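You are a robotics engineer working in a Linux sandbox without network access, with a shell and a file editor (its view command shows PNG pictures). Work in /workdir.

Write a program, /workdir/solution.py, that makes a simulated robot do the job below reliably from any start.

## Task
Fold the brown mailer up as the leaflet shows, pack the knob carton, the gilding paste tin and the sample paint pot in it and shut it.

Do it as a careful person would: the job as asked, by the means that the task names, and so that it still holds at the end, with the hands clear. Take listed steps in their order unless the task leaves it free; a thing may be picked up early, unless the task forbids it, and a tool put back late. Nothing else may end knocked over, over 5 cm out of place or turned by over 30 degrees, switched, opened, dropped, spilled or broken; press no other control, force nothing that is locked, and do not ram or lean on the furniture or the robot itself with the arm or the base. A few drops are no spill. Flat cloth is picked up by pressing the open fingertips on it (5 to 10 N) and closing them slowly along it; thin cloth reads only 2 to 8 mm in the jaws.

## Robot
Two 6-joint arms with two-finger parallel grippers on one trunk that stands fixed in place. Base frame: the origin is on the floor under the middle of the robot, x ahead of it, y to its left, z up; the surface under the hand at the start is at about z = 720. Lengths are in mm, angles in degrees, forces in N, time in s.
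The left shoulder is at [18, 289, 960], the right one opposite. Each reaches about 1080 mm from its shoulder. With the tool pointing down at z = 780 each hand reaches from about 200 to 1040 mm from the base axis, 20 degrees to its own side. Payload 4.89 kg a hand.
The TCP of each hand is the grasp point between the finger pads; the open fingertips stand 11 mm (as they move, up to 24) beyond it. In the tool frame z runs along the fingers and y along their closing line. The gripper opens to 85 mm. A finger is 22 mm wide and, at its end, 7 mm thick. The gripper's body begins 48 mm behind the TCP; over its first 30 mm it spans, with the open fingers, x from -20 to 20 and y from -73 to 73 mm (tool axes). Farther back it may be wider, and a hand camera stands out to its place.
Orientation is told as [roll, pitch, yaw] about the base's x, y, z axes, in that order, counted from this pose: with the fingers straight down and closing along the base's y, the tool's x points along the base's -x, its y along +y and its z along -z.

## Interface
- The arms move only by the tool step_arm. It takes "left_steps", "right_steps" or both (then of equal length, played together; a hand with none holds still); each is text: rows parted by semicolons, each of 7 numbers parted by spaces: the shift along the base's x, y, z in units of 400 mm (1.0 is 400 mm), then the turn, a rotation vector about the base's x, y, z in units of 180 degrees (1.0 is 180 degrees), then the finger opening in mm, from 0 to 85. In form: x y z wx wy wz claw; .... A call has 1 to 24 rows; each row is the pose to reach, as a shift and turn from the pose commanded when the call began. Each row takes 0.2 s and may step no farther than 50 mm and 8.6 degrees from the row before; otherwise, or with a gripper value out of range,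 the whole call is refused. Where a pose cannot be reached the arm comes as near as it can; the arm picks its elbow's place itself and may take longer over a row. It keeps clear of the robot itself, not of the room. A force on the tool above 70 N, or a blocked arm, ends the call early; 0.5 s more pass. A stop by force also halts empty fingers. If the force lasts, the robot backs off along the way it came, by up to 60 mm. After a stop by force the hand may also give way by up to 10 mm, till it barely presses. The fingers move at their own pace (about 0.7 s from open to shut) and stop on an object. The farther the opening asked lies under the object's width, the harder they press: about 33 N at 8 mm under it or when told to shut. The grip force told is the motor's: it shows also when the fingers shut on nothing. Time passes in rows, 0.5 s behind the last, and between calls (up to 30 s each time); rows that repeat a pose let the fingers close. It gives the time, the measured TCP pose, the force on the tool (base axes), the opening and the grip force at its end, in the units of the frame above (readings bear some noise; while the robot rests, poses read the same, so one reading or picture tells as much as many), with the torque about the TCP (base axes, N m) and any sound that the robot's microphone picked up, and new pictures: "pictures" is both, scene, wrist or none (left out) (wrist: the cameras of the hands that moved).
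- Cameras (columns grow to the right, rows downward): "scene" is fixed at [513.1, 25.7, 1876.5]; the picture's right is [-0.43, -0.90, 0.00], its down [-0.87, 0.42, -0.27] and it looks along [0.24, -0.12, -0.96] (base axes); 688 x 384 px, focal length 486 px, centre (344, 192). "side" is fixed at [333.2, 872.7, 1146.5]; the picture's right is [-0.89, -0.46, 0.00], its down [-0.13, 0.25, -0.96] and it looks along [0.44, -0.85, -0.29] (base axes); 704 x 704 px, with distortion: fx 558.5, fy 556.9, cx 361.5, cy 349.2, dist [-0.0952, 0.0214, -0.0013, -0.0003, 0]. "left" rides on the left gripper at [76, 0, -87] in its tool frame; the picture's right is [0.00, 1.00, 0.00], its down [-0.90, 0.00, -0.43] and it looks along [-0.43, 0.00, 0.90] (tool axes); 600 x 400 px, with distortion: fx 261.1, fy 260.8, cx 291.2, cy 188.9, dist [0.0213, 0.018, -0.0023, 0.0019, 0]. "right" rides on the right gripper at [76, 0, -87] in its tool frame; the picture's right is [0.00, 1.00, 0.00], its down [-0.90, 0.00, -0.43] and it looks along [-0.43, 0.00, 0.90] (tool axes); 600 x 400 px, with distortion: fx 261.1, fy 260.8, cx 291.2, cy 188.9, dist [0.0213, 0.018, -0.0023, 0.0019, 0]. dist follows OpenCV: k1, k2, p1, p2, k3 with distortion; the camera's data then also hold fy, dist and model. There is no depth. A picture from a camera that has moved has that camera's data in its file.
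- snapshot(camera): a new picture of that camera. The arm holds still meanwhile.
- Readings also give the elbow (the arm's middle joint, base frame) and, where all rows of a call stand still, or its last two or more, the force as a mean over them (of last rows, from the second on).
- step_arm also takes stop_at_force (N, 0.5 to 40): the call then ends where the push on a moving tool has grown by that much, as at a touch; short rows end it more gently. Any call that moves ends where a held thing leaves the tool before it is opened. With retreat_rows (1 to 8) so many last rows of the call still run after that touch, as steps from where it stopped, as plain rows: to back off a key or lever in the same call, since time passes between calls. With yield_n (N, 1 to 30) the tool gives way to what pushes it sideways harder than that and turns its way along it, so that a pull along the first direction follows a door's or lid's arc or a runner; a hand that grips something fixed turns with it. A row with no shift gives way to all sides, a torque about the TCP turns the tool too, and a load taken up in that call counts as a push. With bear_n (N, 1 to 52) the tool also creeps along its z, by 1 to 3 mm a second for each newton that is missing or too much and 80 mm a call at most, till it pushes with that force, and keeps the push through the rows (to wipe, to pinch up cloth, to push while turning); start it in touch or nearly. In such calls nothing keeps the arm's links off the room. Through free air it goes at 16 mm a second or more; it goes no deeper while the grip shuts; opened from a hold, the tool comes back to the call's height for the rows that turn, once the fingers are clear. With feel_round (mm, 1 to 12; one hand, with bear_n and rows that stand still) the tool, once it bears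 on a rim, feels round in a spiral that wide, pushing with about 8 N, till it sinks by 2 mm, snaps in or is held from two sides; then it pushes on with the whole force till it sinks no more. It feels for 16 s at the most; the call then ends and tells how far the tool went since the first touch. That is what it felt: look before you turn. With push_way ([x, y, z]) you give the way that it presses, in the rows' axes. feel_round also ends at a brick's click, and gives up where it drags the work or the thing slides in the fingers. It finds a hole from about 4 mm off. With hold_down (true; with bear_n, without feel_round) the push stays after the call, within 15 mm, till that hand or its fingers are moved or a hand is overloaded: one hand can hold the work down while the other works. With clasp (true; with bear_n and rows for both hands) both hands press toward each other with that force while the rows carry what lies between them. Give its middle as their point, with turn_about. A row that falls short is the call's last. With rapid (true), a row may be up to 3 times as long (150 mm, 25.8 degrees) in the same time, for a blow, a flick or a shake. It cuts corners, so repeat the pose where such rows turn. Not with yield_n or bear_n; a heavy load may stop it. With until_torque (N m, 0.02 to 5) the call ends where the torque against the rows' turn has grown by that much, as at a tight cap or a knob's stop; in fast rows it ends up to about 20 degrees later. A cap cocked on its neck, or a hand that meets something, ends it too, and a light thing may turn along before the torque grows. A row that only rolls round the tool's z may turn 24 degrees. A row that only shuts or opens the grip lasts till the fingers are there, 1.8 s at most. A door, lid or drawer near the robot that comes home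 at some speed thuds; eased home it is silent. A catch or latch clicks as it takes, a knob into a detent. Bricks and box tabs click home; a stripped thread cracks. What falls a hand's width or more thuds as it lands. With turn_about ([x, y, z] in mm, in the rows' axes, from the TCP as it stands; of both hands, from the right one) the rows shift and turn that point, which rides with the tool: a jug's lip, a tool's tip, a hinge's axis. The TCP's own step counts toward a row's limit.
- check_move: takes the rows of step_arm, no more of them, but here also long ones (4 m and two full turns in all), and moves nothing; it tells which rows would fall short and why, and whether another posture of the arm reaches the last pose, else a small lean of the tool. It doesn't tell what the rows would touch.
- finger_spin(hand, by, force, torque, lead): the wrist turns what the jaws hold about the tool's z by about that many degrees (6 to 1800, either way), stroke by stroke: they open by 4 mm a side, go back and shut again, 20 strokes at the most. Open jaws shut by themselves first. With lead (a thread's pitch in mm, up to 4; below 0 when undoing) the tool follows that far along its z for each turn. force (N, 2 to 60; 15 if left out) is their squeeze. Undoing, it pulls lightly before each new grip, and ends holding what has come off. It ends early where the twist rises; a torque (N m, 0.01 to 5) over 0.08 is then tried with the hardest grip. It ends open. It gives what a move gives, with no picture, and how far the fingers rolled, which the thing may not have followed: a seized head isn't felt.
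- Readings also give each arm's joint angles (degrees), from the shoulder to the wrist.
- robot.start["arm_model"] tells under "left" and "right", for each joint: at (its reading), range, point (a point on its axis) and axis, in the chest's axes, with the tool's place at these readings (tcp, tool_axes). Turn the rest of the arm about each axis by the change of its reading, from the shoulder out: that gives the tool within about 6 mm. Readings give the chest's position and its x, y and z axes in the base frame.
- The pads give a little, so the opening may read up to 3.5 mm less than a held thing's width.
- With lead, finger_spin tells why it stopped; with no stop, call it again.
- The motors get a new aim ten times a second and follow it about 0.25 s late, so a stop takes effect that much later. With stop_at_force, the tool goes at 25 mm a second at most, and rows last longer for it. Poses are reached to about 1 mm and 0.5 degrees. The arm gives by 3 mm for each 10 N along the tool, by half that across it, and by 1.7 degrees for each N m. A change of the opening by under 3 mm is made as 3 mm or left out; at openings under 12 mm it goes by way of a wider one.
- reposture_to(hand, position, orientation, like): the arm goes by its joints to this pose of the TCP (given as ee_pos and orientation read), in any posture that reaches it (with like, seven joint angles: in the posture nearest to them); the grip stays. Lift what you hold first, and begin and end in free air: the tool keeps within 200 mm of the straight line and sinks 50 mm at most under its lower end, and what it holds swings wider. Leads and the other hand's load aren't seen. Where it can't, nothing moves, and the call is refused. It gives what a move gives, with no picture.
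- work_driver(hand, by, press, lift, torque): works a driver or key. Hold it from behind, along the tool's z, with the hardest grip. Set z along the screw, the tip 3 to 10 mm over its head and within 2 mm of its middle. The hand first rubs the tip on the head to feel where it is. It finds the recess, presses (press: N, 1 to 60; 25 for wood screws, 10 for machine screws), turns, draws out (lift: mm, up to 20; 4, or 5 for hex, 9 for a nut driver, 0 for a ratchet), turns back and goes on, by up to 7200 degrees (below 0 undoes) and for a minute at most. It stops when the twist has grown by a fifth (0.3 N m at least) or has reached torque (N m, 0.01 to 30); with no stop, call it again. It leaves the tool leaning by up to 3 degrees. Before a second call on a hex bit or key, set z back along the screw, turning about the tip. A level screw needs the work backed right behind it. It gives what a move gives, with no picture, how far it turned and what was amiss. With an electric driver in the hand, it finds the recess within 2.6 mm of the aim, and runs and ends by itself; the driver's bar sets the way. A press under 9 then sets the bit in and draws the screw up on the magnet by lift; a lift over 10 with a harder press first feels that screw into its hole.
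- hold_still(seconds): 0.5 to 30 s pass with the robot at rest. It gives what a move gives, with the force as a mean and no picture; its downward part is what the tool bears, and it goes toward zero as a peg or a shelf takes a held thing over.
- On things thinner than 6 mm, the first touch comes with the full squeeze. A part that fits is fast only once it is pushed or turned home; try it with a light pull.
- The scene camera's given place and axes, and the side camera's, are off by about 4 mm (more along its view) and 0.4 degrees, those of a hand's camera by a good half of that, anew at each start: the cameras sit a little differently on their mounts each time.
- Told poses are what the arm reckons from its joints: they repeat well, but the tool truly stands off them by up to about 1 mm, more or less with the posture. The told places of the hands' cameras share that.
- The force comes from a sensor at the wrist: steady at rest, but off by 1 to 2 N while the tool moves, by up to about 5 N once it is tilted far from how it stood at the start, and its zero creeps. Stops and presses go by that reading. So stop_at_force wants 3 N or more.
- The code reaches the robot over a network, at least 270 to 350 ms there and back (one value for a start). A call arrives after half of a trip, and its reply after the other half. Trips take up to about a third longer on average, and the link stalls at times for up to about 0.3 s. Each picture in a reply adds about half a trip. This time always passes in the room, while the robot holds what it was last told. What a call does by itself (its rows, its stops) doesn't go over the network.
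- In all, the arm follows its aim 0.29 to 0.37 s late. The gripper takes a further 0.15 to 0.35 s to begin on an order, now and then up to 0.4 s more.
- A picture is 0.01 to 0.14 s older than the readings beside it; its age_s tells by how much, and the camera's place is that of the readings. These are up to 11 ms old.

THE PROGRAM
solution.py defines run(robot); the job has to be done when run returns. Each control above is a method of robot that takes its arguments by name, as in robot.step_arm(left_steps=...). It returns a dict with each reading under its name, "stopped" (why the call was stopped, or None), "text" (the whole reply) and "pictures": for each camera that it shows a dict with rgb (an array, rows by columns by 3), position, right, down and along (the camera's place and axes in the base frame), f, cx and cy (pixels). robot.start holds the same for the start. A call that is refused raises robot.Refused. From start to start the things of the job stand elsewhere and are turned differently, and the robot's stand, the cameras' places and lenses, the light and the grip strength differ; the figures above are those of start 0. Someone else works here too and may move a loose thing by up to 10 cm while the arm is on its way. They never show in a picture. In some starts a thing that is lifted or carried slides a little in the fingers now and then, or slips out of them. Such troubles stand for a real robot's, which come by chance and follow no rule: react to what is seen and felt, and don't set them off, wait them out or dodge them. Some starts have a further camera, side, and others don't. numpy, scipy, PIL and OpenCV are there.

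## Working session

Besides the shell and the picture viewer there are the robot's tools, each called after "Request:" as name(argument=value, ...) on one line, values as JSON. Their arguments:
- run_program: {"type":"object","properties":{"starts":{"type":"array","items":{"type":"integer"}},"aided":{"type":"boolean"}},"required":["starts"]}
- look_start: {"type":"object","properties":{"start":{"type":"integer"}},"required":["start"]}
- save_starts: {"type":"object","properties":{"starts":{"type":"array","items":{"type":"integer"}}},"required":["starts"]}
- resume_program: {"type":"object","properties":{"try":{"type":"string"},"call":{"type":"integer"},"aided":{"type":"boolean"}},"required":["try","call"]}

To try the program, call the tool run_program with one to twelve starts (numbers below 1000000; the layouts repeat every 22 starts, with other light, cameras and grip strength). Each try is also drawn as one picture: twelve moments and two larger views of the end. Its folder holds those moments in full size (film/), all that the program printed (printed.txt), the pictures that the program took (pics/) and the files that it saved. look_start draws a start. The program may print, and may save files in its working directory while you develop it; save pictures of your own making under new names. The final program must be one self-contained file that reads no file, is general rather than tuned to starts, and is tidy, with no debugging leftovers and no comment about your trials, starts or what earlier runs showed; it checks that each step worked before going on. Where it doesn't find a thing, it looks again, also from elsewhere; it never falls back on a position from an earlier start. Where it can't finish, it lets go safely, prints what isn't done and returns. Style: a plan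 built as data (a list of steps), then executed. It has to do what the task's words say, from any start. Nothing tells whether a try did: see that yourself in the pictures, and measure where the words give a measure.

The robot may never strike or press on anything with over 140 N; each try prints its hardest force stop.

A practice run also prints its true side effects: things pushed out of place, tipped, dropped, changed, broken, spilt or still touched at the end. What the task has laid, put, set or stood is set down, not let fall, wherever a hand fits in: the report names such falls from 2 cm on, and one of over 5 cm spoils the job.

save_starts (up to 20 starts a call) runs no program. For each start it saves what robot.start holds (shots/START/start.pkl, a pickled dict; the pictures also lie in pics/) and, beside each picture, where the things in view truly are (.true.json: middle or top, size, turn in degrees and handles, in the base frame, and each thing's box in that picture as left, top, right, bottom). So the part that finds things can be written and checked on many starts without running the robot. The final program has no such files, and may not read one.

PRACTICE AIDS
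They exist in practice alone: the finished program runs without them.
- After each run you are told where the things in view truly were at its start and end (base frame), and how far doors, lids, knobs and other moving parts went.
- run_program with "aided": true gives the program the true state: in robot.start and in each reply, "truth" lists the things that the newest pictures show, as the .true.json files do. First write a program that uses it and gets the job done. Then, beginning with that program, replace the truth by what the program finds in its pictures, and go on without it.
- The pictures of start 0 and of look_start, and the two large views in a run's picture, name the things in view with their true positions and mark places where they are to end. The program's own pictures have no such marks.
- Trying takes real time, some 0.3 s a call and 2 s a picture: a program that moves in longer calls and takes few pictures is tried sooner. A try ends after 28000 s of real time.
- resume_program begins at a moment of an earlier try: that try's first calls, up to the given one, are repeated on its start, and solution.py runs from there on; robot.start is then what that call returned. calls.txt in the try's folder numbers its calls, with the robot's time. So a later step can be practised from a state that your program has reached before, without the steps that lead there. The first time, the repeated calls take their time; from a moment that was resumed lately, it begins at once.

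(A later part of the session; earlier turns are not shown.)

```bash
cd /workdir && cat src/c_arms.py src/f_fold.py
```

```text
# ---------------------------------------------------------------- moving the hands

Pose = namedtuple("Pose", "position axes opening", defaults=(None, None, None))
STAY = Pose()
FINGERS_DOWN = np.diag([-1.0, 1.0, -1.0])
REACH = 23.5  # from the TCP to the shut fingertips


def reach(opening):
    return np.interp(opening, [0, 15, 30, 45, 60, 70, 85], [REACH, 23.8, 23.1, 21.4, 18.6, 16.1, 11])


def tilted(azimuth, angle, camera):
    """Tool axes: fingers down, the camera on the given side, the wrist then leant to azimuth."""
    x = heading(camera)
    return turn(heading(azimuth + 90), angle) @ np.column_stack([x, np.cross(-UP, x), -UP])


def upright(camera=-90):
    return tilted(0, 0, camera)


def pitched(angle):
    """The turn that leans the wrist towards the front of the mailer."""
    return turn((1, 0, 0), angle)


def aim(point, axes, opening=None, tip=(0, 0, REACH)):
    """The pose that puts a point of the tool, usually the shut fingertips, on the given point."""
    return Pose(np.asarray(point, float) - axes @ tip, axes, opening)


def shifted(pose, shift):
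    return pose._replace(position=pose.position + shift)


def lean_and_spin(side, axes):
    """An orientation as a lean and a spin about the vertical that stays in the wrist's range."""
    lean = np.cross(-UP, axes[:, 2])
    lean *= np.arctan2(np.linalg.norm(lean), -axes[2, 2]) / (np.linalg.norm(lean) + 1e-12)
    spun = cv2.Rodrigues(-lean)[0] @ axes @ FINGERS_DOWN
    spin = np.degrees(np.arctan2(spun[1, 0], spun[0, 0]))
    return np.r_[np.degrees(lean[:2]), wrap(spin - 35 * side) + 35 * side]


def orientation(lean_x, lean_y, spin):
    lean = cv2.Rodrigues(np.radians([lean_x, lean_y, 0.0]))[0]
    return lean @ turn(UP, spin) @ FINGERS_DOWN


class Arms:
    """The two hands. Poses and forces are told in `frame`, a Mailer; speeds in mm a row."""

    def __init__(self, robot, frame):
        self.robot, self.frame, self.reply = robot, frame, robot.start
        self.aims = {side: self.measured(side, min(self.width(side), 85)) for side in HAND}
        self.pushes = {}
        self.clicks = 0

    def reading(self, side, name):
        return np.array(self.reply[f"{HAND[side]}_{name}"], float)

    def measured(self, side, opening):
        axes = Rotation.from_euler("xyz", self.reading(side, "orientation"), degrees=True)
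        return Pose(self.reading(side, "ee_pos"), axes.as_matrix() @ FINGERS_DOWN, opening)

    def width(self, side):
        return float(self.reading(side, "gripper_width"))

    def force(self, side):
        return self.reading(side, "contact_force") @ self.frame.axes

    def local(self, pose):
        return Pose(self.frame.local(pose.position), self.frame.axes.T @ pose.axes, pose.opening)

    def pose(self, side):
        return self.local(self.aims[side])

    def lag(self, side):
        return np.linalg.norm(self.reading(side, "ee_pos") - self.aims[side].position)

    def take_stock(self, side):
        """Count further moves from where the hand really is."""
        self.aims[side] = self.measured(side, self.aims[side].opening)

    def rows(self, side, path, speed):
        position, axes, opening = self.aims[side]
        start, rows = np.r_[position, lean_and_spin(side, axes)], []
        for pose in path:
            end = start.copy()
            if pose.position is not None:
                end[:3] = self.frame.point(*pose.position)
            if pose.axes is not None:
                end[3:] = lean_and_spin(side, self.frame.axes @ pose.axes)
            if pose.opening is not None:
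                opening = pose.opening
            way = end - start
            angle = np.linalg.norm(way[3:5]) + abs(way[5])
            count = int(np.ceil(max(np.linalg.norm(way[:3]) / speed, angle / 8.4, 1) - 1e-6))
            rows += [Pose(row[:3], orientation(*row[3:]), opening)
                     for row in np.linspace(start, end, count + 1)[1:]]
            start = end
        return rows

    def as_text(self, side, rows):
        position, axes, _ = self.aims[side]
        numbers = [[*(row.position - position) / 400,
                    *Rotation.from_matrix(row.axes @ axes.T).as_rotvec() / np.pi, row.opening]
                   for row in rows]
        return "; ".join(" ".join(f"{number:.5f}" for number in row) for row in numbers)

    def move(self, paths, speed=40, carrying=False, **options):
        """Lead each hand through its poses. Tells whether a touch that was asked for ended it."""
        rows = {side: self.rows(side, path, speed) for side, path in paths.items()}
        count = max(map(len, rows.values()))
        for first in range(0, count, 24):
            part = {side: (own + own[-1:] * count)[first:min(first + 24, count)]
                    for side, own in rows.items()}
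            steps = {f"{HAND[side]}_steps": self.as_text(side, part[side]) for side in part}
            self.reply = self.robot.step_arm(**steps, **options)
            self.clicks += "click" in str(self.reply.get("heard"))
            self.aims.update({side: own[-1] for side, own in part.items()})
            stopped = self.reply["stopped"]
            short = "bear_n" not in options and max(map(self.lag, part)) > 30
            if stopped or short or "bear_n" in options:
                for side in part:
                    self.take_stock(side)
            if stopped and "held thing left" in stopped:
                require(not carrying, "the load slipped out of the fingers")
                done = first + int(re.search(r"\d+", stopped + "1")[0])
                rest = {side: list(map(self.local, own[done:] or own[-1:]))
                        for side, own in rows.items()}
                return self.move(rest, speed, **options)
            if stopped or short:
                require(stopped, "a hand fell short of its way")
                require("stop_at_force" in options, f"a hand was stopped: {stopped}")
                return True
        return False

    def travel(self, paths, speed=40):
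        """Move to poses in free air, and make up for what earlier pushes have left over."""
        self.move(paths, speed)
        ends = {side: self.pose(side) for side in paths}
        astray = {side: [ends[side]] for side in paths if self.lag(side) > 2}
        for side in paths:
            if self.lag(side) > 0.9:
                self.take_stock(side)
        if astray:
            self.move(astray, speed)

    def touch(self, side, pose, force=3):
        return self.move({side: [pose]}, 3, stop_at_force=force)

    def grip(self, side, opening):
        self.move({side: [Pose(opening=opening)]})
        return self.width(side)

    def bear(self, side, force, way=-UP):
        """Push on what the hand touches, and keep the push while the other hand works."""
        self.pushes[side] = unit(way)
        self.move({side: [STAY] * 5}, bear_n=force, hold_down=True,
                  push_way=[float(part) for part in self.frame.axes @ unit(way)])

    def hold_down(self, side, u, v, axes, force, brace=(0, 0), height=70, thickness=CARD):
        """Pin something to the table. The push slants to make up for the give of the arm."""
        spot = np.array([u, v, thickness])
        clearance = 7 + 11 * np.hypot(*axes[:2, 2])
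        self.travel({side: [aim(spot - axes[:, 2] * height, axes, 0),
                            aim(spot + clearance * UP, axes)]})
        require(self.touch(side, aim((u, v, -3), axes), 4), "nothing under the holding hand")
        self.bear(side, force, np.array([0.02 + 0.1 * side, -0.26, -1]) + (*brace, 0))

    def back_off(self, side, distance=70):
        """End a push, if there is one, and draw the hand back along its fingers."""
        position, axes, _ = self.pose(side)
        position = position - 20 * self.pushes.pop(side, np.zeros(3))
        self.move({side: [Pose(position), Pose(position - distance * axes[:, 2])]}, 20)
        self.take_stock(side)

    def view(self, camera, reply=None):
        """What a camera shows now, or showed in an earlier reply."""
        reply = reply or self.robot.snapshot(camera=camera)
        return View(reply["pictures"][camera], self.reply.get(f"{camera}_gripper_width"))


# ---------------------------------------------------------------- folding the tray

FLAP = ("outer wall", "wall top", "inner wall")


def both(side, angle, *names):
    return {f"{HAND[side]} {name}": angle for name in names}


def at_edge(hinge, azimuth, radius, angle, lean, above=0):
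    """The fingertips' leading edge at a panel that points to azimuth and is raised by angle."""
    raised = turn(heading(azimuth - 90), angle)
    point = np.array([*hinge, CARD / 2]) + raised @ (radius * heading(azimuth) + above * UP)
    return aim(point, tilted(azimuth, lean, azimuth), 0, (-11, 0, REACH))


def pry(arms, side, hinge, azimuth, length, angle, force):
    """Lift a flat panel by its cut edge: the fingertips press on that, and friction takes it up."""
    def edge(angle, beyond, above):
        return at_edge(hinge, azimuth, length + beyond, angle, 2, above)

    outward = heading(azimuth)
    arms.travel({side: [edge(0, 8, 70), edge(0, 8, 6)]})
    zero = arms.force(side)
    require(arms.touch(side, edge(0, 8, -5)), "no table under the hand")
    level = (arms.pose(side).position - edge(0, 8, -1.1).position) * UP
    bite = force / 3.5
    for _ in range(4):
        arms.move({side: [shifted(edge(0, -bite, -1), level), STAY, STAY]}, 4)
        lack = force - (arms.force(side) - zero) @ outward
        if abs(lack) < 2.5:
            break
        bite += np.clip(lack / 3, -3, 4)
    offset = level - outward * (bite - force / 3)
    arms.move({side: [shifted(edge(a, -force / 3, -1), offset) for a in range(5, angle + 1, 5)]}, 4)
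    arms.travel({side: [shifted(edge(angle, 15, 0), offset)]}, 10)


def swing(hinge, azimuth, length, angles, leans, overlap):
    """Poses in which the fingertips, a little way under a panel, push it up through the angles."""
    poses = []
    for angle in angles:
        lean = np.interp(angle, *leans)
        slant = min(angle + lean, 90)
        pose = at_edge(hinge, azimuth, length - overlap * sind(slant), angle, lean,
                       -CARD / 2 - overlap * cosd(slant))
        lowest = min((pose.position + pose.axes @ (x, 0, REACH))[2] for x in (-11, 11))
        poses.append(shifted(pose, max(0, 3 - lowest) * UP))
    return poses


def fold_front_wall(job):
    arms, wall, leans = job.arms, ((25, -56.5), -90), ((30, 70), (0, 45))
    arms.hold_down(LEFT, 0, 30, tilted(160, 30, -90), 45, brace=(0, -0.2))
    if job.mailer.folds["front wall"] < 12:
        pry(arms, RIGHT, *wall, 57.5, 45, 22)
    else:
        arms.travel({RIGHT: [at_edge(*wall, 75, 0, 0, 90)]})
    push = swing(*wall, 57.5, [15, 25, 40, 55, 70, 85, 100, 115, 133, 133], leans, 10)
    arms.move({RIGHT: [at_edge(*wall, 69.5, 0, 0, 4), *push]}, 12)
    arms.travel({RIGHT: [*swing(*wall, 57.5, [110, 90, 70, 60], leans, 10),
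                         aim((40, -110, 110), upright())]}, 25)
    job.park(RIGHT)
    arms.back_off(LEFT)


def start_back_crease(job):
    """The back wall has no free edge: pin it, and tip the base up by the front wall instead."""
    def tipped(angle, opening=None):
        axes = tilted(90, 0.6 * angle, 0)
        return aim((40, 56.5 - 113 * cosd(angle), CARD / 2 + 113 * sind(angle)), axes, opening,
                   (0, 0, 38))

    arms = job.arms
    arms.hold_down(LEFT, -55, 90, tilted(140, 30, 180), 25)
    arms.travel({RIGHT: [shifted(tipped(0, 85), 70 * UP), tipped(0)]})
    require(arms.grip(RIGHT, 0) > 1, "the front wall is not between the fingers")
    arms.move({RIGHT: [tipped(angle) for angle in (10, 20, 30, 40, 50, 60, 70, 70, 55, 40)]}, 15)
    arms.back_off(LEFT, 150)
    arms.move({RIGHT: [tipped(angle) for angle in (30, 20, 10, 0)],
               LEFT: [aim((-220, 0, 150), tilted(180, 40, -90))]}, 15)
    arms.grip(RIGHT, 60)
    arms.back_off(RIGHT)


def hold_flap(arms, side):
    arms.hold_down(side, side * 132, 0, tilted(90 - 90 * side, 38, -90), 25)


def fold_back_wall(job):
    """Push the lid over from behind, which folds the crease below it."""
    def behind(angle):
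        gap = CARD / 2 + 11 * sind(angle) + max(37 * cosd(angle), -5 * cosd(angle))
        return aim((108, 56.5 + 128 * cosd(angle) + gap * sind(angle),
                    max(12, CARD / 2 + 128 * sind(angle) - gap * cosd(angle))), axes)

    arms, axes = job.arms, tilted(0, 45, -90)
    hold_flap(arms, LEFT)
    arms.travel({RIGHT: [aim((200, 130, 130), axes, 0), aim((155, 180, 14), axes)]}, 25)
    arms.move({RIGHT: [behind(a) for a in (15, 25, 35, 45, 60, 75, 90, 105, 120, 130, 139, 139)]}, 25)
    arms.travel({RIGHT: [*map(behind, (120, 100, 80, 60)), aim((200, 130, 110), axes)]}, 30)
    arms.back_off(LEFT)


# Fingertip paths round the ears of one side: u, v, z, and the wrist's lean along u and v.
BACK_EAR = [(185, 100, 80, 45, 0), (128, 95, 16, 45, 0), (130, 60, 16, 42, -8),
            (122, 35, 16, 35, -15), (100, 20, 14, 15, -22), (75, 22, 14, 5, -22),
            (60, 32, 14, 0, -20), (56, 39, 14, 0, -15), (72, 20, 14, 0, -15),
            (65, -5, 90, 0, -12), (128, -60, 100, 0, 0)]
FRONT_EAR = [(140, -110, 90, 15, -10), (128, -95, 14, 15, -10), (130, -60, 14, 25, -10),
             (122, -35, 16, 32, 0), (100, -20, 15, 25, 8), (75, -22, 14, 12, 10),
             (60, -32, 14, 0, 10), (56, -39, 14, 0, 8), (72, -20, 14, 0, 0), (65, -5, 90, 0, 0)]


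def fold_ears(job, side):
    arms = job.arms
    hold_flap(arms, -side)
    for name, path in (("back ear", BACK_EAR), ("front ear", FRONT_EAR)):
        if job.mailer.folds[f"{HAND[side]} {name}"] < 65:
            poses = [aim((side * u, v, z),
                         tilted(np.degrees(np.arctan2(lv, side * lu)), np.hypot(lu, lv), -90), 0)
                     for u, v, z, lu, lv in path]
            arms.travel({side: poses[:2]})
            arms.move({side: poses[2:8]}, 14)
            arms.travel({side: poses[8:]}, 25)
    arms.back_off(-side)


def caging(side, outer, inner, along, opening):
    """The fingers round the inner wall of a side flap, so far along it from its crease.

    Outer and inner wall rise at the given angles, and the latter lies on the lower finger.
    """
    def rising(angle):
        return np.array([side * cosd(angle), 0, sind(angle)])

    tip = (side * 93.3, 0, CARD / 2) + 64.7 * rising(outer) + along * rising(inner)
    return aim(tip + 4 * rising(inner - 90), tilted(0, side * (90 - max(inner, 40)), -90), opening,
               (0, -side * opening / 2, reach(opening)))


def raise_flap(job, side):
    """Lift the long side flap off the table and crease it at the base."""
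    arms, azimuth = job.arms, 90 - 90 * side
    outer, top, inner = (job.mailer.folds[name] for name in both(side, 0, *FLAP))
    arms.hold_down(-side, -side * 20, 0, tilted(azimuth + 180, 9, -90), 40,
                   brace=(side * 0.15, 0), height=100)
    inner += outer + top
    if inner < 12:
        pry(arms, side, (side * 154.6, 0), azimuth, 58.9, 55, 17)
        outer, inner = 0, 23
    beside, inner = caging(side, outer, inner - 11, 68, 40), max(inner, 40)
    arms.travel({side: [shifted(beside, 70 * UP), beside]})
    arms.move({side: [caging(side, outer, inner, 16, opening) for opening in (40, 30, 20, 9, 9, 9)]}, 10)
    arms.move({side: [caging(side, angle, np.interp(angle, [outer, 90], [inner, 90]), 16, 9)
                      for angle in np.linspace(outer, 99, 12)] + [STAY] * 2}, 12)
    arms.travel({side: [caging(side, 80, 85, 16, 9), caging(side, 60, 75, 16, 30),
                        caging(side, 50, 70, 100, 30)]}, 20)
    arms.back_off(-side, 100)


def hold_ears(arms, side):
    """Stand front and back wall upright by pressing down on the tops of their ears.

    Gives the pose in which the fingers just rest there.
    """
    def on_ears(wall):
        slant, lean = wall - 50, np.interp(wall, [72, 88], [0, 10])
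        opening = min(85, 2 * (52 - 61.5 * sind(slant)))
        v = (56.5 - 54.5 * sind(slant)) * sind(lean) / max(np.tan(np.radians(slant)), 0.3)
        u = np.interp(wall, [62, 82], [95, 88])
        return aim((side * u, v, CARD / 2 + 54.5 * cosd(slant)),
                   tilted(-90, lean, 90 - 90 * side), opening, (0, 0, reach(opening)))

    start = on_ears(55)
    arms.travel({side: [shifted(start, 90 * UP)._replace(opening=85), Pose(start.position + 14 * UP)]})
    zero = arms.force(side)
    path = [on_ears(wall) for wall in (55, 55, 58, 62, 66, 70, 74, 78, 82, 86, 90, 92, 92)]
    arms.move({side: [shifted(pose, -2 * UP) for pose in path for _ in range(2)]
               + [shifted(path[-1], -16 * UP), STAY]}, 4)
    require((arms.force(side) - zero)[2] > 20, "the fingers slipped off the ears")
    return path[-1]


def over_wall(u, z, opening, pitch=15):
    return aim((u, 0, z), pitched(pitch) @ upright(), opening)


def hold_wall(arms, side, pitch=15):
    """Hold the tray down by its finished side wall."""
    arms.travel({side: [over_wall(side * 90, z, 36, pitch) for z in (100, 24)]})
    require(5 < arms.grip(side, 0) < 16, "the side wall is not between the fingers")
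    arms.bear(side, 25)


def release_wall(arms, side):
    arms.pushes.pop(side)
    arms.grip(side, 36)


def astride(side, u, z, opening, lean):
    """The outer fingertip at u and z, the fingers closing across a side wall."""
    return aim((side * u, 0, z), pitched(15) @ tilted(0, side * lean, -90), opening,
               (0, -side * opening / 2, reach(opening)))


# The shut fingertips' way under a raised flap, and then over it: u, z, and the lean outwards.
UNDER_FLAP = [(200, 18, 26), (185, 28, 34), (160, 36, 42), (135, 44, 45), (112, 51, 40), (96, 52, 30)]
OVER_FLAP = [(107, 52, 25), (103, 68, 18), (100, 75, 10), (89, 73, 3), (86, 68, 0), (83, 62, 0),
             (82, 58, 0), (78, 62, 0), (68, 64, 0), (68, 64, 0), (85, 75, 5), (150, 80, 25)]


def bend_flap(job, side):
    """Push a raised flap up against the ears, and crease it over their tops."""
    def under_flap(u, z, lean):
        azimuth = 90 - 90 * side
        return aim((side * u, 0, z), pitched(15 * (u < 120)) @ tilted(azimuth, lean, azimuth), 0,
                   (-11, 0, REACH))

    arms = job.arms
    arms.travel({side: [under_flap(230, 90, 18), under_flap(*UNDER_FLAP[0])]})
    arms.move({side: [under_flap(*row) for row in UNDER_FLAP]}, 14)
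    arms.move({side: [astride(side, u, z, 0, lean) for u, z, lean in OVER_FLAP]}, 8)
    job.mailer = job.mailer.changed(folds=dict(zip(both(side, 0, *FLAP), (50, 45, 35))))


# The outer fingertip's u and z, the opening, and the lean outwards. That finger keeps the outer
# wall up against the ears, while the inner one rolls the flap over and down.
RAISE = [(185, 29, 48, 48), (135, 36, 48, 48), (112, 44, 48, 48), (97, 47, 48, 46), (97, 47, 48, 30),
         (97, 46, 48, 15)]
ROLL = [(98, 45, 48, 3), (98, 38, 44, 0), (98, 27, 36, 0), (97, 17, 30, 0), (96, 13, 24, 0),
        (95, 13, 17, 0)]


def roll_wall(job, side):
    """Roll the flap over the ears, pinch it, and stroke it down until its tabs click in."""
    def press_ears(depth):
        if side == LEFT:
            arms.move({RIGHT: [shifted(on_ears, -depth * UP), STAY]}, 4)

    def pinched(opening):
        arms.move({side: [astride(side, 95, 13, opening, 0)] * 4 + [astride(side, 90, 13, 0, 0)]}, 8)
        return arms.grip(side, 0) < 12

    arms, clicks = job.arms, job.arms.clicks
    on_ears = (hold_ears if side == LEFT else hold_wall)(arms, -side)
    if job.mailer.folds[f"{HAND[side]} wall top"] < 25:
        bend_flap(job, side)
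    beside = astride(side, *RAISE[0])
    arms.travel({side: [shifted(beside, (side * 30, 0, 50)), beside]})
    arms.move({side: [astride(side, *row) for row in RAISE]}, 12)
    press_ears(6)
    arms.move({side: [pose for row in ROLL for pose in (astride(side, *row), STAY, STAY)]}, 8)
    require(any(map(pinched, (11, 26, 26))), "the inner wall has not come down")
    for depth in (16, 5, 4):
        if arms.clicks == clicks:
            arms.move({side: [shifted(arms.pose(side), -depth * UP), STAY]}, 3)
    arms.grip(side, 40)
    arms.travel({side: [over_wall(side * 90, 85, 40), over_wall(side * 90, 75, 0, 12),
                        STAY, STAY, over_wall(side * 90, 70, 0, 12)]})
    arms.move({side: [over_wall(side * 90, 50, 0, 12), STAY]}, 4)
    arms.back_off(side, 50)
    press_ears(-10)
    if side == RIGHT:
        release_wall(arms, LEFT)
    arms.back_off(-side)
    require(arms.clicks > clicks, "the tabs have not clicked in")
    job.mailer = job.mailer.changed(folds=both(side, 90, *FLAP, "front ear", "back ear"))
```

```bash
cd /workdir && cat src/a_model.py src/d_job.py src/p_plan.py
```

```text
"""Fold the brown mailer as its leaflet shows, pack the three goods in it and shut it.

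Lengths are in mm, angles in degrees, forces in N. Most places are told in the mailer's own
frame: u runs across it (to the robot's right once it lies square), v towards the lid, z up
from the table. A side is -1 (left) or +1 (right).
"""
import re
from collections import namedtuple
from functools import partial

import cv2
import numpy as np
from scipy.ndimage import map_coordinates, uniform_filter1d
from scipy.spatial.transform import Rotation

TABLE = 720.0
UP = np.array([0.0, 0.0, 1.0])
LEFT, RIGHT = -1, 1
HAND = {LEFT: "left", RIGHT: "right"}


class Setback(Exception):
    """A step did not go as it should."""


def require(condition, complaint):
    if not condition:
        raise Setback(complaint)


# ---------------------------------------------------------------- geometry

def sind(angle):
    return np.sin(np.radians(angle))


def cosd(angle):
    return np.cos(np.radians(angle))


def unit(vector):
    return np.asarray(vector, float) / np.linalg.norm(vector)


def heading(azimuth):
    return np.array([cosd(azimuth), sind(azimuth), 0.0])


def wrap(angle, period=360):
    return (angle + period / 2) % period - period / 2


def turn(axis, angle):
    return cv2.Rodrigues(unit(axis) * np.radians(angle))[0]


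# ---------------------------------------------------------------- the mailer

CARD = 3.0
Panel = namedtuple("Panel", "parent hinge azimuth outline")


def mirrored(outline):
    return [(-u, v) for u, v in reversed(outline)]


def symmetric(outline):
    return outline + mirrored(outline)


def cut_blank():
    """The panels of the flat blank: each with a point on its crease and the way it points."""
    panels = {
        "base": Panel(None, (0, 0), 0, symmetric([(93.3, -56.5), (93.3, 56.5)])),
        "front wall": Panel("base", (0, -56.5), -90, symmetric([(90, -114), (90, -56.5)])),
        "back wall": Panel("base", (0, 56.5), 90, symmetric([(90, 56.5), (90, 114.7)])),
        "lid": Panel("back wall", (0, 114.7), 90, symmetric([(81.7, 114.7), (81.7, 224.4)])),
        "tuck": Panel("lid", (0, 224.4), 90,
                      symmetric([(76.5, 224.4), (76.5, 260), (72, 270.6), (61.5, 275)])),
    }
    ear = [(90, 59.5), (139, 59.5), (141, 61.5), (141, 97.5), (117, 110.5), (90, 112)]
    right_half = [
        ("front ear", "front wall", 90, [(u, -v) for u, v in reversed(ear)]),
        ("back ear", "back wall", 90, ear),
        ("outer wall", "base", 93.3, [(93.3, -58), (151.3, -58), (151.3, 58), (93.3, 58)]),
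        ("wall top", "outer wall", 151.3, [(151.3, -54), (158, -54), (158, 54), (151.3, 54)]),
        ("inner wall", "wall top", 158, [(158, -54), (213.5, -51), (213.5, 51), (158, 54)]),
        ("wing", "lid", 81.7, [(81.7, 116), (100, 123), (115, 138), (127, 158), (130, 170),
                               (130, 199), (88, 214), (81.7, 220)]),
    ]
    for side, hand in HAND.items():
        for name, parent, crease, outline in right_half:
            panels[f"{hand} {name}"] = Panel(
                parent if parent in panels else f"{hand} {parent}", (side * crease, 0),
                90 - 90 * side, outline if side > 0 else mirrored(outline))
    return panels


def rim_points(outline, spacing=5.0):
    """Points along an anticlockwise outline, each with the outward direction there."""
    points, normals = [], []
    for start, end in zip(outline, outline[1:] + outline[:1]):
        edge = np.subtract(end, start)
        count = max(1, round(np.linalg.norm(edge) / spacing))
        points += [start + edge * (k + 0.5) / count for k in range(count)]
        normals += [unit([edge[1], -edge[0]])] * count
    return np.array(points), np.array(normals)


PANELS = cut_blank()
RIMS = {name: rim_points(panel.outline) for name, panel in PANELS.items()}


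class Mailer:
    """Where the mailer lies, and how far each crease is folded."""

    def __init__(self, x, y, yaw, folds=None):
        self.origin = np.array([x, y, TABLE])
        self.yaw = wrap(yaw)
        self.axes = turn(UP, yaw)
        self.folds = dict.fromkeys(list(PANELS)[1:], 0.0) | (folds or {})

    def changed(self, shift=(0, 0), spin=0, folds=None):
        return Mailer(*(self.origin[:2] + shift), self.yaw + spin, self.folds | (folds or {}))

    def point(self, u, v, z=0):
        return self.origin + self.axes @ (u, v, z)

    def local(self, point):
        return (point - self.origin) @ self.axes

    def placements(self):
        """For each panel, the rotation and shift that take its flat middle plane to the room."""
        placed = {"base": (self.axes, self.origin + UP * CARD / 2)}
        for name, angle in self.folds.items():
            panel = PANELS[name]
            axes, shift = placed[panel.parent]
            fold = turn(heading(panel.azimuth - 90), angle)
            hinge = np.array([*panel.hinge, 0])
            placed[name] = (axes @ fold, shift + axes @ (hinge - fold @ hinge))
        return placed

    def faces(self):
        """The corners of each panel, on both of its faces."""
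        return [np.vstack([np.array(PANELS[name].outline) @ axes[:, :2].T + shift + axes[:, 2] * z
                           for z in (-CARD / 2, CARD / 2)])
                for name, (axes, shift) in self.placements().items()]

    def rims(self):
        """Rim points of all panels, with the outward direction and the panel's normal."""
        parts = [(RIMS[name][0] @ axes[:, :2].T + shift, RIMS[name][1] @ axes[:, :2].T,
                  np.tile(axes[:, 2], (len(RIMS[name][0]), 1)))
                 for name, (axes, shift) in self.placements().items()]
        return [np.vstack(part) for part in zip(*parts)]



# ---------------------------------------------------------------- keeping track

STATION = Mailer(540, 0, -90)  # where both hands work well on the mailer
FROM_ABOVE = [Pose(place, upright(), 0) for place in ((0, -20, 250), (70, -50, 290), (-70, -50, 290))]
GOOD_FIT = 0.7


def parked(side):
    return Pose(np.array([side * 260, -40, 170]), upright(), 0)


class Job:
    """The arms, and what is known of the mailer and of the right hand's camera."""

    def __init__(self, robot):
        self.arms = Arms(robot, STATION)
        self.mailer = STATION
        self.mount = np.zeros(6)

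    def park(self, *sides):
        """Take the hands up, out to their sides and round the lid to the front."""
        paths = {}
        for side in sides or HAND:
            u, v, z = self.arms.pose(side).position
            paths[side] = [Pose((u, v, max(z, 160))), Pose((side * 260, v, max(z, 160))),
                           parked(side)]
        self.arms.travel(paths)

    def view_from(self, pose):
        self.arms.travel({RIGHT: [pose]})
        view = self.arms.view("right")
        view.remount(self.mount)
        return view

    def explain(self, view, mailer, expected):
        """The state of the mailer that fits the view best, and how well it does."""
        trials = [search_folds(view, start, expected)
                  for start in (mailer.changed(folds=expected), mailer)]
        mailer = max(trials, key=view.agreement)
        loose = [name for name, angle in mailer.folds.items()
                 if angle > 8 or name in expected or (name == "lid" and angle != 0)]
        mailer, _, share = fit_mailer([view], mailer, loose)
        return share, mailer

    def look(self, expected=None, lookouts=FROM_ABOVE):
        """Measure the mailer afresh; the expected creases may stand at any angle."""
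        expected = expected or {}
        self.park()
        for lookout in lookouts:
            view = self.view_from(lookout)
            share, mailer = self.explain(view, self.mailer, expected)
            if share < GOOD_FIT:
                moved = search_place([view], self.mailer.changed(folds=expected), range(-40, 41, 4))
                share, mailer = self.explain(view, moved.changed(folds=self.mailer.folds), expected)
            if share >= GOOD_FIT:
                self.mailer = self.arms.frame = mailer
                break
        self.arms.travel({RIGHT: [parked(RIGHT)]})
        require(share >= GOOD_FIT, "the mailer cannot be made out")
        return view


# ---------------------------------------------------------------- the plan

Step = namedtuple("Step", "title action check")
TRIES = 4


def folded(angles):
    """The check that the creases rest at about the given angles, or beyond."""
    def check(job):
        job.look(angles)
        short = [name for name, angle in angles.items() if job.mailer.folds[name] < angle - 15]
        require(not short, f"not folded far enough: {', '.join(short)}")
    return check


def check_rolled(job, side):
    """Locked tabs are heard rather than seen; but only they keep the walls upright."""
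    locked = job.mailer.folds[f"{HAND[side]} inner wall"] > 80
    folded(both(side, 90, "outer wall") | {"front wall": 90, "back wall": 90})(job)
    require(locked, "the wall is not locked")


PLAN = [
    Step("lay the blank square", lay_square, calibrate),
    Step("fold the front wall up", fold_front_wall, folded({"front wall": 72})),
    Step("start the back wall's crease", start_back_crease, folded({"back wall": 28})),
    Step("fold the back wall up", fold_back_wall, folded({"back wall": 66})),
    *(Step(f"fold the {HAND[side]} ears in", partial(fold_ears, side=side),
           folded(both(side, 85, "front ear", "back ear"))) for side in (RIGHT, LEFT)),
    *(Step(f"raise the {HAND[side]} flap", partial(raise_flap, side=side),
           folded(both(side, 45, "outer wall") | both(side, 10, "wall top", "inner wall")))
      for side in (RIGHT, LEFT)),
    *(Step(f"roll the {HAND[side]} wall in", partial(roll_wall, side=side),
           partial(check_rolled, side=side))
      for side in (LEFT, RIGHT)),
    *(Step(f"pack the {good.name}", partial(pack, good=good), partial(check_packed, good=good))
      for good in GOODS),
    Step("fold the lid's wings and tuck", fold_lid_flaps, check_lid_flaps),
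    Step("shut the lid", shut_lid, check_shut),
]


def release(arms, side):
    """Set down what the hand carries, and open it if it is shut on something."""
    arms.take_stock(side)
    width, opening = arms.width(side), arms.aims[side].opening
    if 25 < opening < width - 1:
        set_down(arms, side, 90, width + 6)
    elif 2 < width < 25 or opening < width - 1:
        arms.grip(side, min(width + 25, 85))


def let_go(arms):
    for action in (release, Arms.back_off):
        for side in HAND:
            try:
                action(arms, side)
            except (Setback, arms.robot.Refused) as trouble:
                print(f"  while letting go: {trouble}")


def carry_out(job, step):
    for _ in range(TRIES):
        print(step.title)
        try:
            step.action(job)
        except Setback as setback:
            print(f"  setback: {setback}")
            let_go(job.arms)
        try:
            return step.check(job)
        except Setback as setback:
            print(f"  check failed: {setback}")
    raise Setback(f"{TRIES} tries did not do it")


def run(robot):
    job = Job(robot)
    for index, step in enumerate(PLAN):
        try:
            carry_out(job, step)
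        except (Setback, robot.Refused) as trouble:
            print(f"Giving up ({trouble}). Not done: {'; '.join(s.title for s in PLAN[index:])}.")
            let_go(job.arms)
            return
    print("The mailer is folded, packed and shut.")
```

```bash
cd /workdir && cat src/e_place.py src/g_pack.py src/h_shut.py
```

```text
# ---------------------------------------------------------------- laying the blank square

PIVOT = (0, 45)  # the middle of the flat blank's weight
# Pairs of edge points, each with the way to push there, that turn the blank anticlockwise.
COUPLES = [(((185, -52.5), 90), ((-185, 52.5), -90)),
           (((76.5, 243), 180), ((-141, -80), 0)),
           (((70, -114), 90), ((-109, 206.5), -70))]


def find_blank(job):
    """Find the flat blank anywhere on the bench, then measure it from above."""
    if job.mailer is STATION:
        views = [job.arms.view(name, job.arms.robot.start) for name in ("scene", "right", "left")]
        job.mailer = search_place(views, STATION, range(0, 360, 4))
    job.arms.frame = STATION
    job.arms.travel({LEFT: [shifted(parked(LEFT), (-40, 0, 60))]})
    for offset in ((0, -30, 330), (80, -120, 360), (-60, -60, 290)):
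        middle = STATION.local(job.mailer.point(*PIVOT))
        view = job.view_from(Pose(middle + offset, upright(), 0))
        mailer, _, share = fit_mailer([view], job.mailer, mount=job.mount)
        if share < GOOD_FIT:
            found = search_place([view, job.arms.view("scene")], job.mailer, range(0, 360, 4))
            mailer, _, share = fit_mailer([view], found, mount=job.mount)
        if share >= GOOD_FIT:
            job.mailer = mailer
            return view
    raise Setback("the blank is not to be seen")


def cloth_on(mailer, view):
    """If a cloth lies over the blank's edge, a spot on it that is clear of the blank."""
    points, outward, _ = mailer.rims()
    covered = view.sample(view.cloth, view.project(points + 3 * outward)) > 0.5
    if covered.sum() < 2:
        return None
    middle = points[covered].mean(axis=0)
    spots = np.array([middle + radius * heading(azimuth)
                      for radius in (22, 30, 40) for azimuth in range(0, 360, 15)])
    spots = spots[[np.linalg.norm(points - spot, axis=1).min() > 19 for spot in spots]]
    depth = view.sample(cv2.GaussianBlur(view.cloth, (0, 0), 5), view.project(spots + 10 * UP))
    return spots[np.argmax(depth - 0.01 * np.linalg.norm(spots - middle, axis=1))]


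def misplacement(mailer):
    """How far the blank has to be shifted, and turned, to lie at the station."""
    return (STATION.point(*PIVOT) - mailer.point(*PIVOT)) @ STATION.axes, wrap(-90 - mailer.yaw)


def drag_blank(arms, mailer, shift, cloth):
    """Pull the blank along under the shut fingertips, which slip a little on it.

    A cloth that lies on it is pinned meanwhile, so that it stays where it is.
    """
    side = RIGHT if cloth is None else LEFT
    if cloth is not None:
        arms.hold_down(RIGHT, *STATION.local(cloth)[:2], tilted(-60, 25, -90), 15, thickness=45)
    start = STATION.local(mailer.point(0, 30, CARD)) + 12 * unit(shift)
    arms.travel({side: [aim(start + 80 * UP, upright(), 0), aim(start + 8 * UP, upright())]})
    require(arms.touch(side, aim(start - 5 * UP, upright())), "no card under the hand")
    pressed = shifted(arms.pose(side), -UP * (6 if cloth is None else 14))
    arms.move({side: [pressed, shifted(pressed, shift / 0.72), STAY]}, 20)
    arms.back_off(side)
    if cloth is not None:
        arms.back_off(RIGHT, 150)


def turn_blank(arms, mailer, angle):
    """Turn the blank about its middle, pushing on two cut edges, as far as the hands can."""
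    choices = []
    for couple in COUPLES:
        couple = [((np.sign(angle) * u, v), way if angle > 0 else 180 - way)
                  for (u, v), way in couple]
        couple.sort(key=lambda push: -mailer.point(*push[0])[1])
        x, y, _ = mailer.point(*couple[0][0]) - mailer.point(*couple[1][0])
        skew = np.degrees(np.arctan2(-x, y))
        part = np.clip(skew + angle, -55, 55) - skew
        if abs(skew) <= 55:
            choices.append((abs(angle - part) + 0.01 * max(abs(skew), abs(skew + part)), part, couple))
    _, part, couple = min(choices, key=lambda choice: choice[0])

    def paths(*moments):
        """Each moment: the turn so far, the fingertips' gap to the edges, and their height."""
        poses = {side: [] for side in HAND}
        for side, (spot, way) in zip(HAND, couple):
            camera = way + 180 * round((180 - mailer.yaw - part / 2 - way) / 180)
            for spin, gap, height in moments:
                tip = (*spot, levels[side] + height) - (11 + gap) * heading(way) - (*PIVOT, 0)
                poses[side].append(aim(turn(UP, spin) @ tip + (*PIVOT, 0), upright(camera + spin), 0))
        return poses

    arms.frame, levels = mailer, dict.fromkeys(HAND, 0)
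    arms.travel(paths((0, 14, 90), (0, 14, 8)))
    for side, (low,) in paths((0, 14, -5)).items():
        require(arms.touch(side, low), "no table under the hand")
        levels[side] = arms.pose(side).position[2] - REACH
        require(levels[side] < 6, "something is in the way")
    spins = np.linspace(0, part, int(abs(part) / 4) + 2)
    arms.move(paths((0, 14, 0.6), (0, 0, 0.6)), 4)
    arms.move(paths(*[(spin, 0, 0.6) for spin in spins], (part, 0, 0.6)), 14)
    arms.travel(paths((part, 5, 3), (part, 10, 130)))


def lay_square(job):
    for _ in range(10):
        view = find_blank(job)
        shift, angle = misplacement(job.mailer)
        if np.linalg.norm(shift) > (40 if abs(angle) > 4 else 25):
            drag_blank(job.arms, job.mailer, shift, cloth_on(job.mailer, view))
            job.mailer = job.mailer.changed((STATION.axes @ shift)[:2])
        elif abs(angle) > 4:
            turn_blank(job.arms, job.mailer, angle)
        else:
            job.arms.frame = job.mailer
            return
    raise Setback("the blank does not come square")


def calibrate(job):
    """See the blank from three sides: what does not agree is the error of the camera's mount."""
    require(job.arms.frame is job.mailer is not STATION, "the blank does not lie square")
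    views = [job.view_from(pose) for pose in (Pose((0, 10, 300), upright(-90), 0),
                                              Pose((0, 50, 260), upright(90), 0),
                                              Pose((20, 30, 220), upright(0), 0))]
    mailer, mount, share = fit_mailer(views, job.mailer, mount=job.mount)
    require(share >= GOOD_FIT, "the views of the blank do not agree")
    job.mailer, job.arms.frame, job.mount = mailer, mailer, mount


# ---------------------------------------------------------------- packing

# The grip is how far above its bottom the fingertips hold a good. The wrist leans away from the
# standing lid, the more so the nearer the good's spot in the tray lies to it.
Good = namedtuple("Good", "name top width grip spot lean")
GOODS = [Good("knob carton", Top(34, 60, 28, False), 34, 11, (-33, -8), 10),
         Good("gilding paste tin", Top(35, None, 20, True), 43, 6.5, (26, 25), 22),
         Good("sample paint pot", Top(40, None, 33, False), 40, 15, (30, -22), 6)]
BOARD = 9.0  # thickness of the board that the goods wait on
VANTAGES = [(460, 190, 360), (250, 80, 360), (480, 20, 330), (330, 300, 330)]
GATE = (165, -25)  # beside the tray, where a good is lifted over the wall
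SEEN = 0.85


def find_good(job, good):
    """Search for a good from afar and measure it from close above. Also gives its neighbours."""
    job.arms.frame = STATION
    for vantage in VANTAGES:
        view = job.view_from(Pose(vantage, upright(), 0))
        rough = {other: find_top(view, other.top, BOARD, STATION.point(*vantage[:2]), 260, 2)
                 for other in GOODS[GOODS.index(good):]}
        if rough[good].score < SEEN:
            continue
        place = rough.pop(good).place
        view = job.view_from(Pose(STATION.local(place) + (0, 45, 170), upright(), 0))
        place = find_top(view, good.top, BOARD, place, 110, 2).place
        around = view.project(place + 36 * np.array([heading(a) for a in range(0, 360, 10)]))
        floor = BOARD if np.median(view.sample(view.card, around)) > 0 else 0
        close = find_top(view, good.top, floor, place, 10, 1)
        if close.score >= SEEN:
            return close, [other.place for other in rough.values() if other.score >= SEEN]
    raise Setback(f"the {good.name} is not to be seen")


def holding(good, place, camera=-90, opening=None):
    """The pose in which the hand holds a good whose bottom is at the place."""
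    return aim(place + good.grip * UP, tilted(camera, good.lean, camera), opening,
               (0, 0, reach(good.width)))


def set_down(arms, side, depth, opening):
    """Lower what the hand holds until it stands, and let go of it."""
    arms.move({side: [shifted(arms.pose(side), -depth * UP)]}, 3, True, stop_at_force=3)
    arms.grip(side, min(opening, 85))


def pack(job, good):
    arms = job.arms
    sighting, neighbours = find_good(job, good)
    arms.frame = job.mailer
    place, gate = job.mailer.local(sighting.place), np.array([*GATE, 0.0])
    neighbours = sorted((job.mailer.local(other) - place for other in neighbours), key=np.linalg.norm)
    camera = -90
    if good.top.length:
        camera = sighting.azimuth - job.mailer.yaw
    elif neighbours:
        camera = np.degrees(np.arctan2(neighbours[0][1], neighbours[0][0]))
    camera = wrap(camera + 70, 180) - 70

    arms.travel({RIGHT: [holding(good, place + 80 * UP, camera, good.width + 20),
                         holding(good, place + 40 * UP, camera)]})
    require(not arms.move({RIGHT: [holding(good, place, camera)]}, 5, stop_at_force=4),
            f"the fingers met something on their way round the {good.name}")
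    require(-2.5 < arms.grip(RIGHT, good.width - 4) - good.width < 4,
            f"the {good.name} is not between the fingers")

    way = np.linspace(0, gate - place, 50)[:, :2]
    crowded = any(np.linalg.norm(way - other[:2], axis=1).min() < 75 for other in neighbours)
    height = UP * (47 if crowded else 20)
    spot = np.array([*good.spot, CARD])
    over_wall = [holding(good, gate + 73 * UP), holding(good, spot + 70 * UP)]
    arms.move({RIGHT: [holding(good, place * (1, 1, 0) + height, camera), STAY,
                       holding(good, gate + height), STAY, over_wall[0], STAY, STAY,
                       over_wall[1], STAY]}, 25, True)
    require(arms.width(RIGHT) > good.width - 2.5, f"the {good.name} is no longer in the hand")
    if arms.move({RIGHT: [holding(good, spot + 14 * UP)]}, 5, True, stop_at_force=4):
        arms.move({RIGHT: [over_wall[1], STAY, STAY, over_wall[0], STAY,
                           holding(good, gate + (40, 0, 20))]}, 25, True)
        raise Setback(f"there is no room for the {good.name}")
    set_down(arms, RIGHT, 20, good.width + 6)
    arms.travel({RIGHT: [shifted(arms.pose(RIGHT), 80 * UP), STAY, over_wall[0]]}, 25)


def check_packed(job, good):
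    sighting = find_top(job.look(), good.top, CARD, job.mailer.origin, 80, 1)
    u, v, _ = job.mailer.local(sighting.place)
    require(sighting.score >= SEEN and abs(u) < 70 and abs(v) < 42,
            f"the {good.name} is not in the tray")


# ---------------------------------------------------------------- shutting the lid

LID_HINGE = (57.5, 59.7)  # v and z
LID_LENGTH, LID_HALF_WIDTH = 109.7, 81.7


def by_lid(u, along, ahead, angle=0):
    """A point so far along the lid from its hinge, and so far ahead of its inner side."""
    return np.array([u, *LID_HINGE]) + pitched(angle) @ (0, -ahead, along)


def at_wing(side, beyond, ahead, opening, along=56):
    """From the side, with the front finger's pad so far beyond the wing's crease and ahead."""
    azimuth = 90 - 90 * side
    return aim(by_lid(side * (LID_HALF_WIDTH + beyond), along, ahead - opening / 2),
               tilted(azimuth, 55, azimuth), opening, (0, 0, reach(opening)))


WING = [(36, -30, 45), (34, -5, 45), (29, 10, 45), (19, 21, 45), (8, 27, 45), (-2, 29, 45),
        (-14, 28, 45), (-24, 21, 40), (-31, 12, 30), (-33, 8, 14), (-33, 4.5, 6)]
TUCK = [(36, -5), (31, 10), (21, 22), (10, 29), (0, 33), (-9, 35), (-9, 35)]


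def pinch_wing(arms, side):
    """Sweep a wing round and press it flat against the lid, so that it rests turned well in."""
    arms.travel({side: [at_wing(side, 110, -30, 45, 90), at_wing(side, *WING[0])]})
    arms.move({side: [at_wing(side, *row) for row in WING[1:]]}, 10)
    require(2 < arms.grip(side, 0) < 14, "the wing is not between the fingers")


def release_wing(arms, side):
    arms.move({side: [at_wing(side, -33, 15, 30)] * 4
               + [at_wing(side, -20, 28, 50), at_wing(side, 40, 28, 50)]}, 15)


def fold_lid_flaps(job):
    """Fold the wings and the tuck forward. The left hand steadies the lid by its wing."""
    def at_tuck(beyond, ahead, u=-5):
        return aim(by_lid(u, LID_LENGTH + beyond, ahead), upright(0), 0)

    arms = job.arms
    hold_wall(arms, RIGHT, 32)
    pinch_wing(arms, LEFT)
    release_wall(arms, RIGHT)
    arms.back_off(RIGHT)
    arms.travel({RIGHT: [over_wall(230, 110, 45)]})
    pinch_wing(arms, RIGHT)
    release_wing(arms, RIGHT)
    arms.travel({RIGHT: [at_wing(RIGHT, 60, -10, 0, 190), at_tuck(75, -25, 20), at_tuck(36, -20)]})
    arms.move({RIGHT: [at_tuck(*row) for row in TUCK]}, 10)
    arms.travel({RIGHT: [at_tuck(15, 35), at_tuck(70, 25), at_tuck(70, 25, 200)]}, 25)
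    release_wing(arms, LEFT)


FROM_THE_SIDE = [Pose((190, 25, 320), tilted(0, 24, -90), 0),
                 Pose((220, -10, 300), tilted(0, 30, -90), 0)]


def check_lid_flaps(job):
    """The wings show from above; lid and tuck, which stand edge on there, from the side."""
    wings = {"left wing": 100, "right wing": 100}
    job.look(wings | {"tuck": 50})
    job.look({"lid": 0, "tuck": 50}, FROM_THE_SIDE)
    require(min(map(job.mailer.folds.get, wings)) > 85, "a wing is not turned in")
    require(job.mailer.folds["tuck"] > 35, "the tuck is not folded")


# The lid's angle, and where the front finger holds the tuck: beyond the lid's end and ahead.
ARC = [(10, -4, 29), (20, -5, 29), (30, -6, 29), (40, -8, 28), (50, -10, 28), (58, -11, 28),
       (62, -11, 28), (65, -12, 28), (67, -13, 28), (69, -14, 28)]
# The lid's angle, how far along it the rear finger presses, the opening, and the wrist's pitch.
PRESS = [(72, 82, 44, 20), (80, 85, 44, 0), (86, 85, 44, -8), (89, 92, 20, -8), (90, 100, 0, 0)]


def shut_lid(job):
    """Lead the lid over by its corner, the tuck held in; once that is inside, press it home."""
    def at_corner(angle, beyond, ahead, slack=1):
        opening = (max(ahead, 28) + 1.5) / cosd(angle / 2) + slack
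        return aim(by_lid(-5, LID_LENGTH + beyond, ahead, angle), pitched(angle / 2) @ upright(0),
                   opening, (0, opening / 2, reach(opening)))

    def on_lid(angle, along, opening, pitch):
        return aim(by_lid(-5, along, -CARD / 2, angle), pitched(pitch) @ upright(0), opening,
                   (0, -opening / 2, reach(opening)))

    def behind(gap, z=25, u=-5):
        return aim((u, 68.2 + gap, z), tilted(125, 45, 125), 0)

    arms, start = job.arms, np.clip(job.mailer.folds["lid"], 0, 55)
    arms.travel({LEFT: [behind(50, 110, -190), behind(40, 60), behind(8)],
                 RIGHT: [shifted(parked(RIGHT), 120 * UP)]})
    arms.travel({RIGHT: [at_corner(start, 75, 10, 15)]})
    arms.move({LEFT: [behind(-1)],
               RIGHT: [at_corner(start, *row)
                       for row in ((55, 15, 15), (32, 26, 15), (10, 30, 10), (-3, 30, 4))]}, 10)
    arms.move({RIGHT: [at_corner(*row) for row in ARC if row[0] > start] + [STAY] * 2}, 6)
    arms.move({RIGHT: [pose for row in PRESS for pose in (on_lid(*row), STAY, STAY)]}, 8)
    arms.touch(RIGHT, shifted(arms.pose(RIGHT), -12 * UP), 20)
    arms.back_off(RIGHT)
    arms.travel({LEFT: [behind(40, 80)]})


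def check_shut(job):
    """A lid that was pressed home and whose tuck is not inside springs half open again."""
    job.look({"lid": 90, "tuck": 90}, FROM_THE_SIDE)
    require(job.mailer.folds["lid"] > 76, "the lid is not shut")
```

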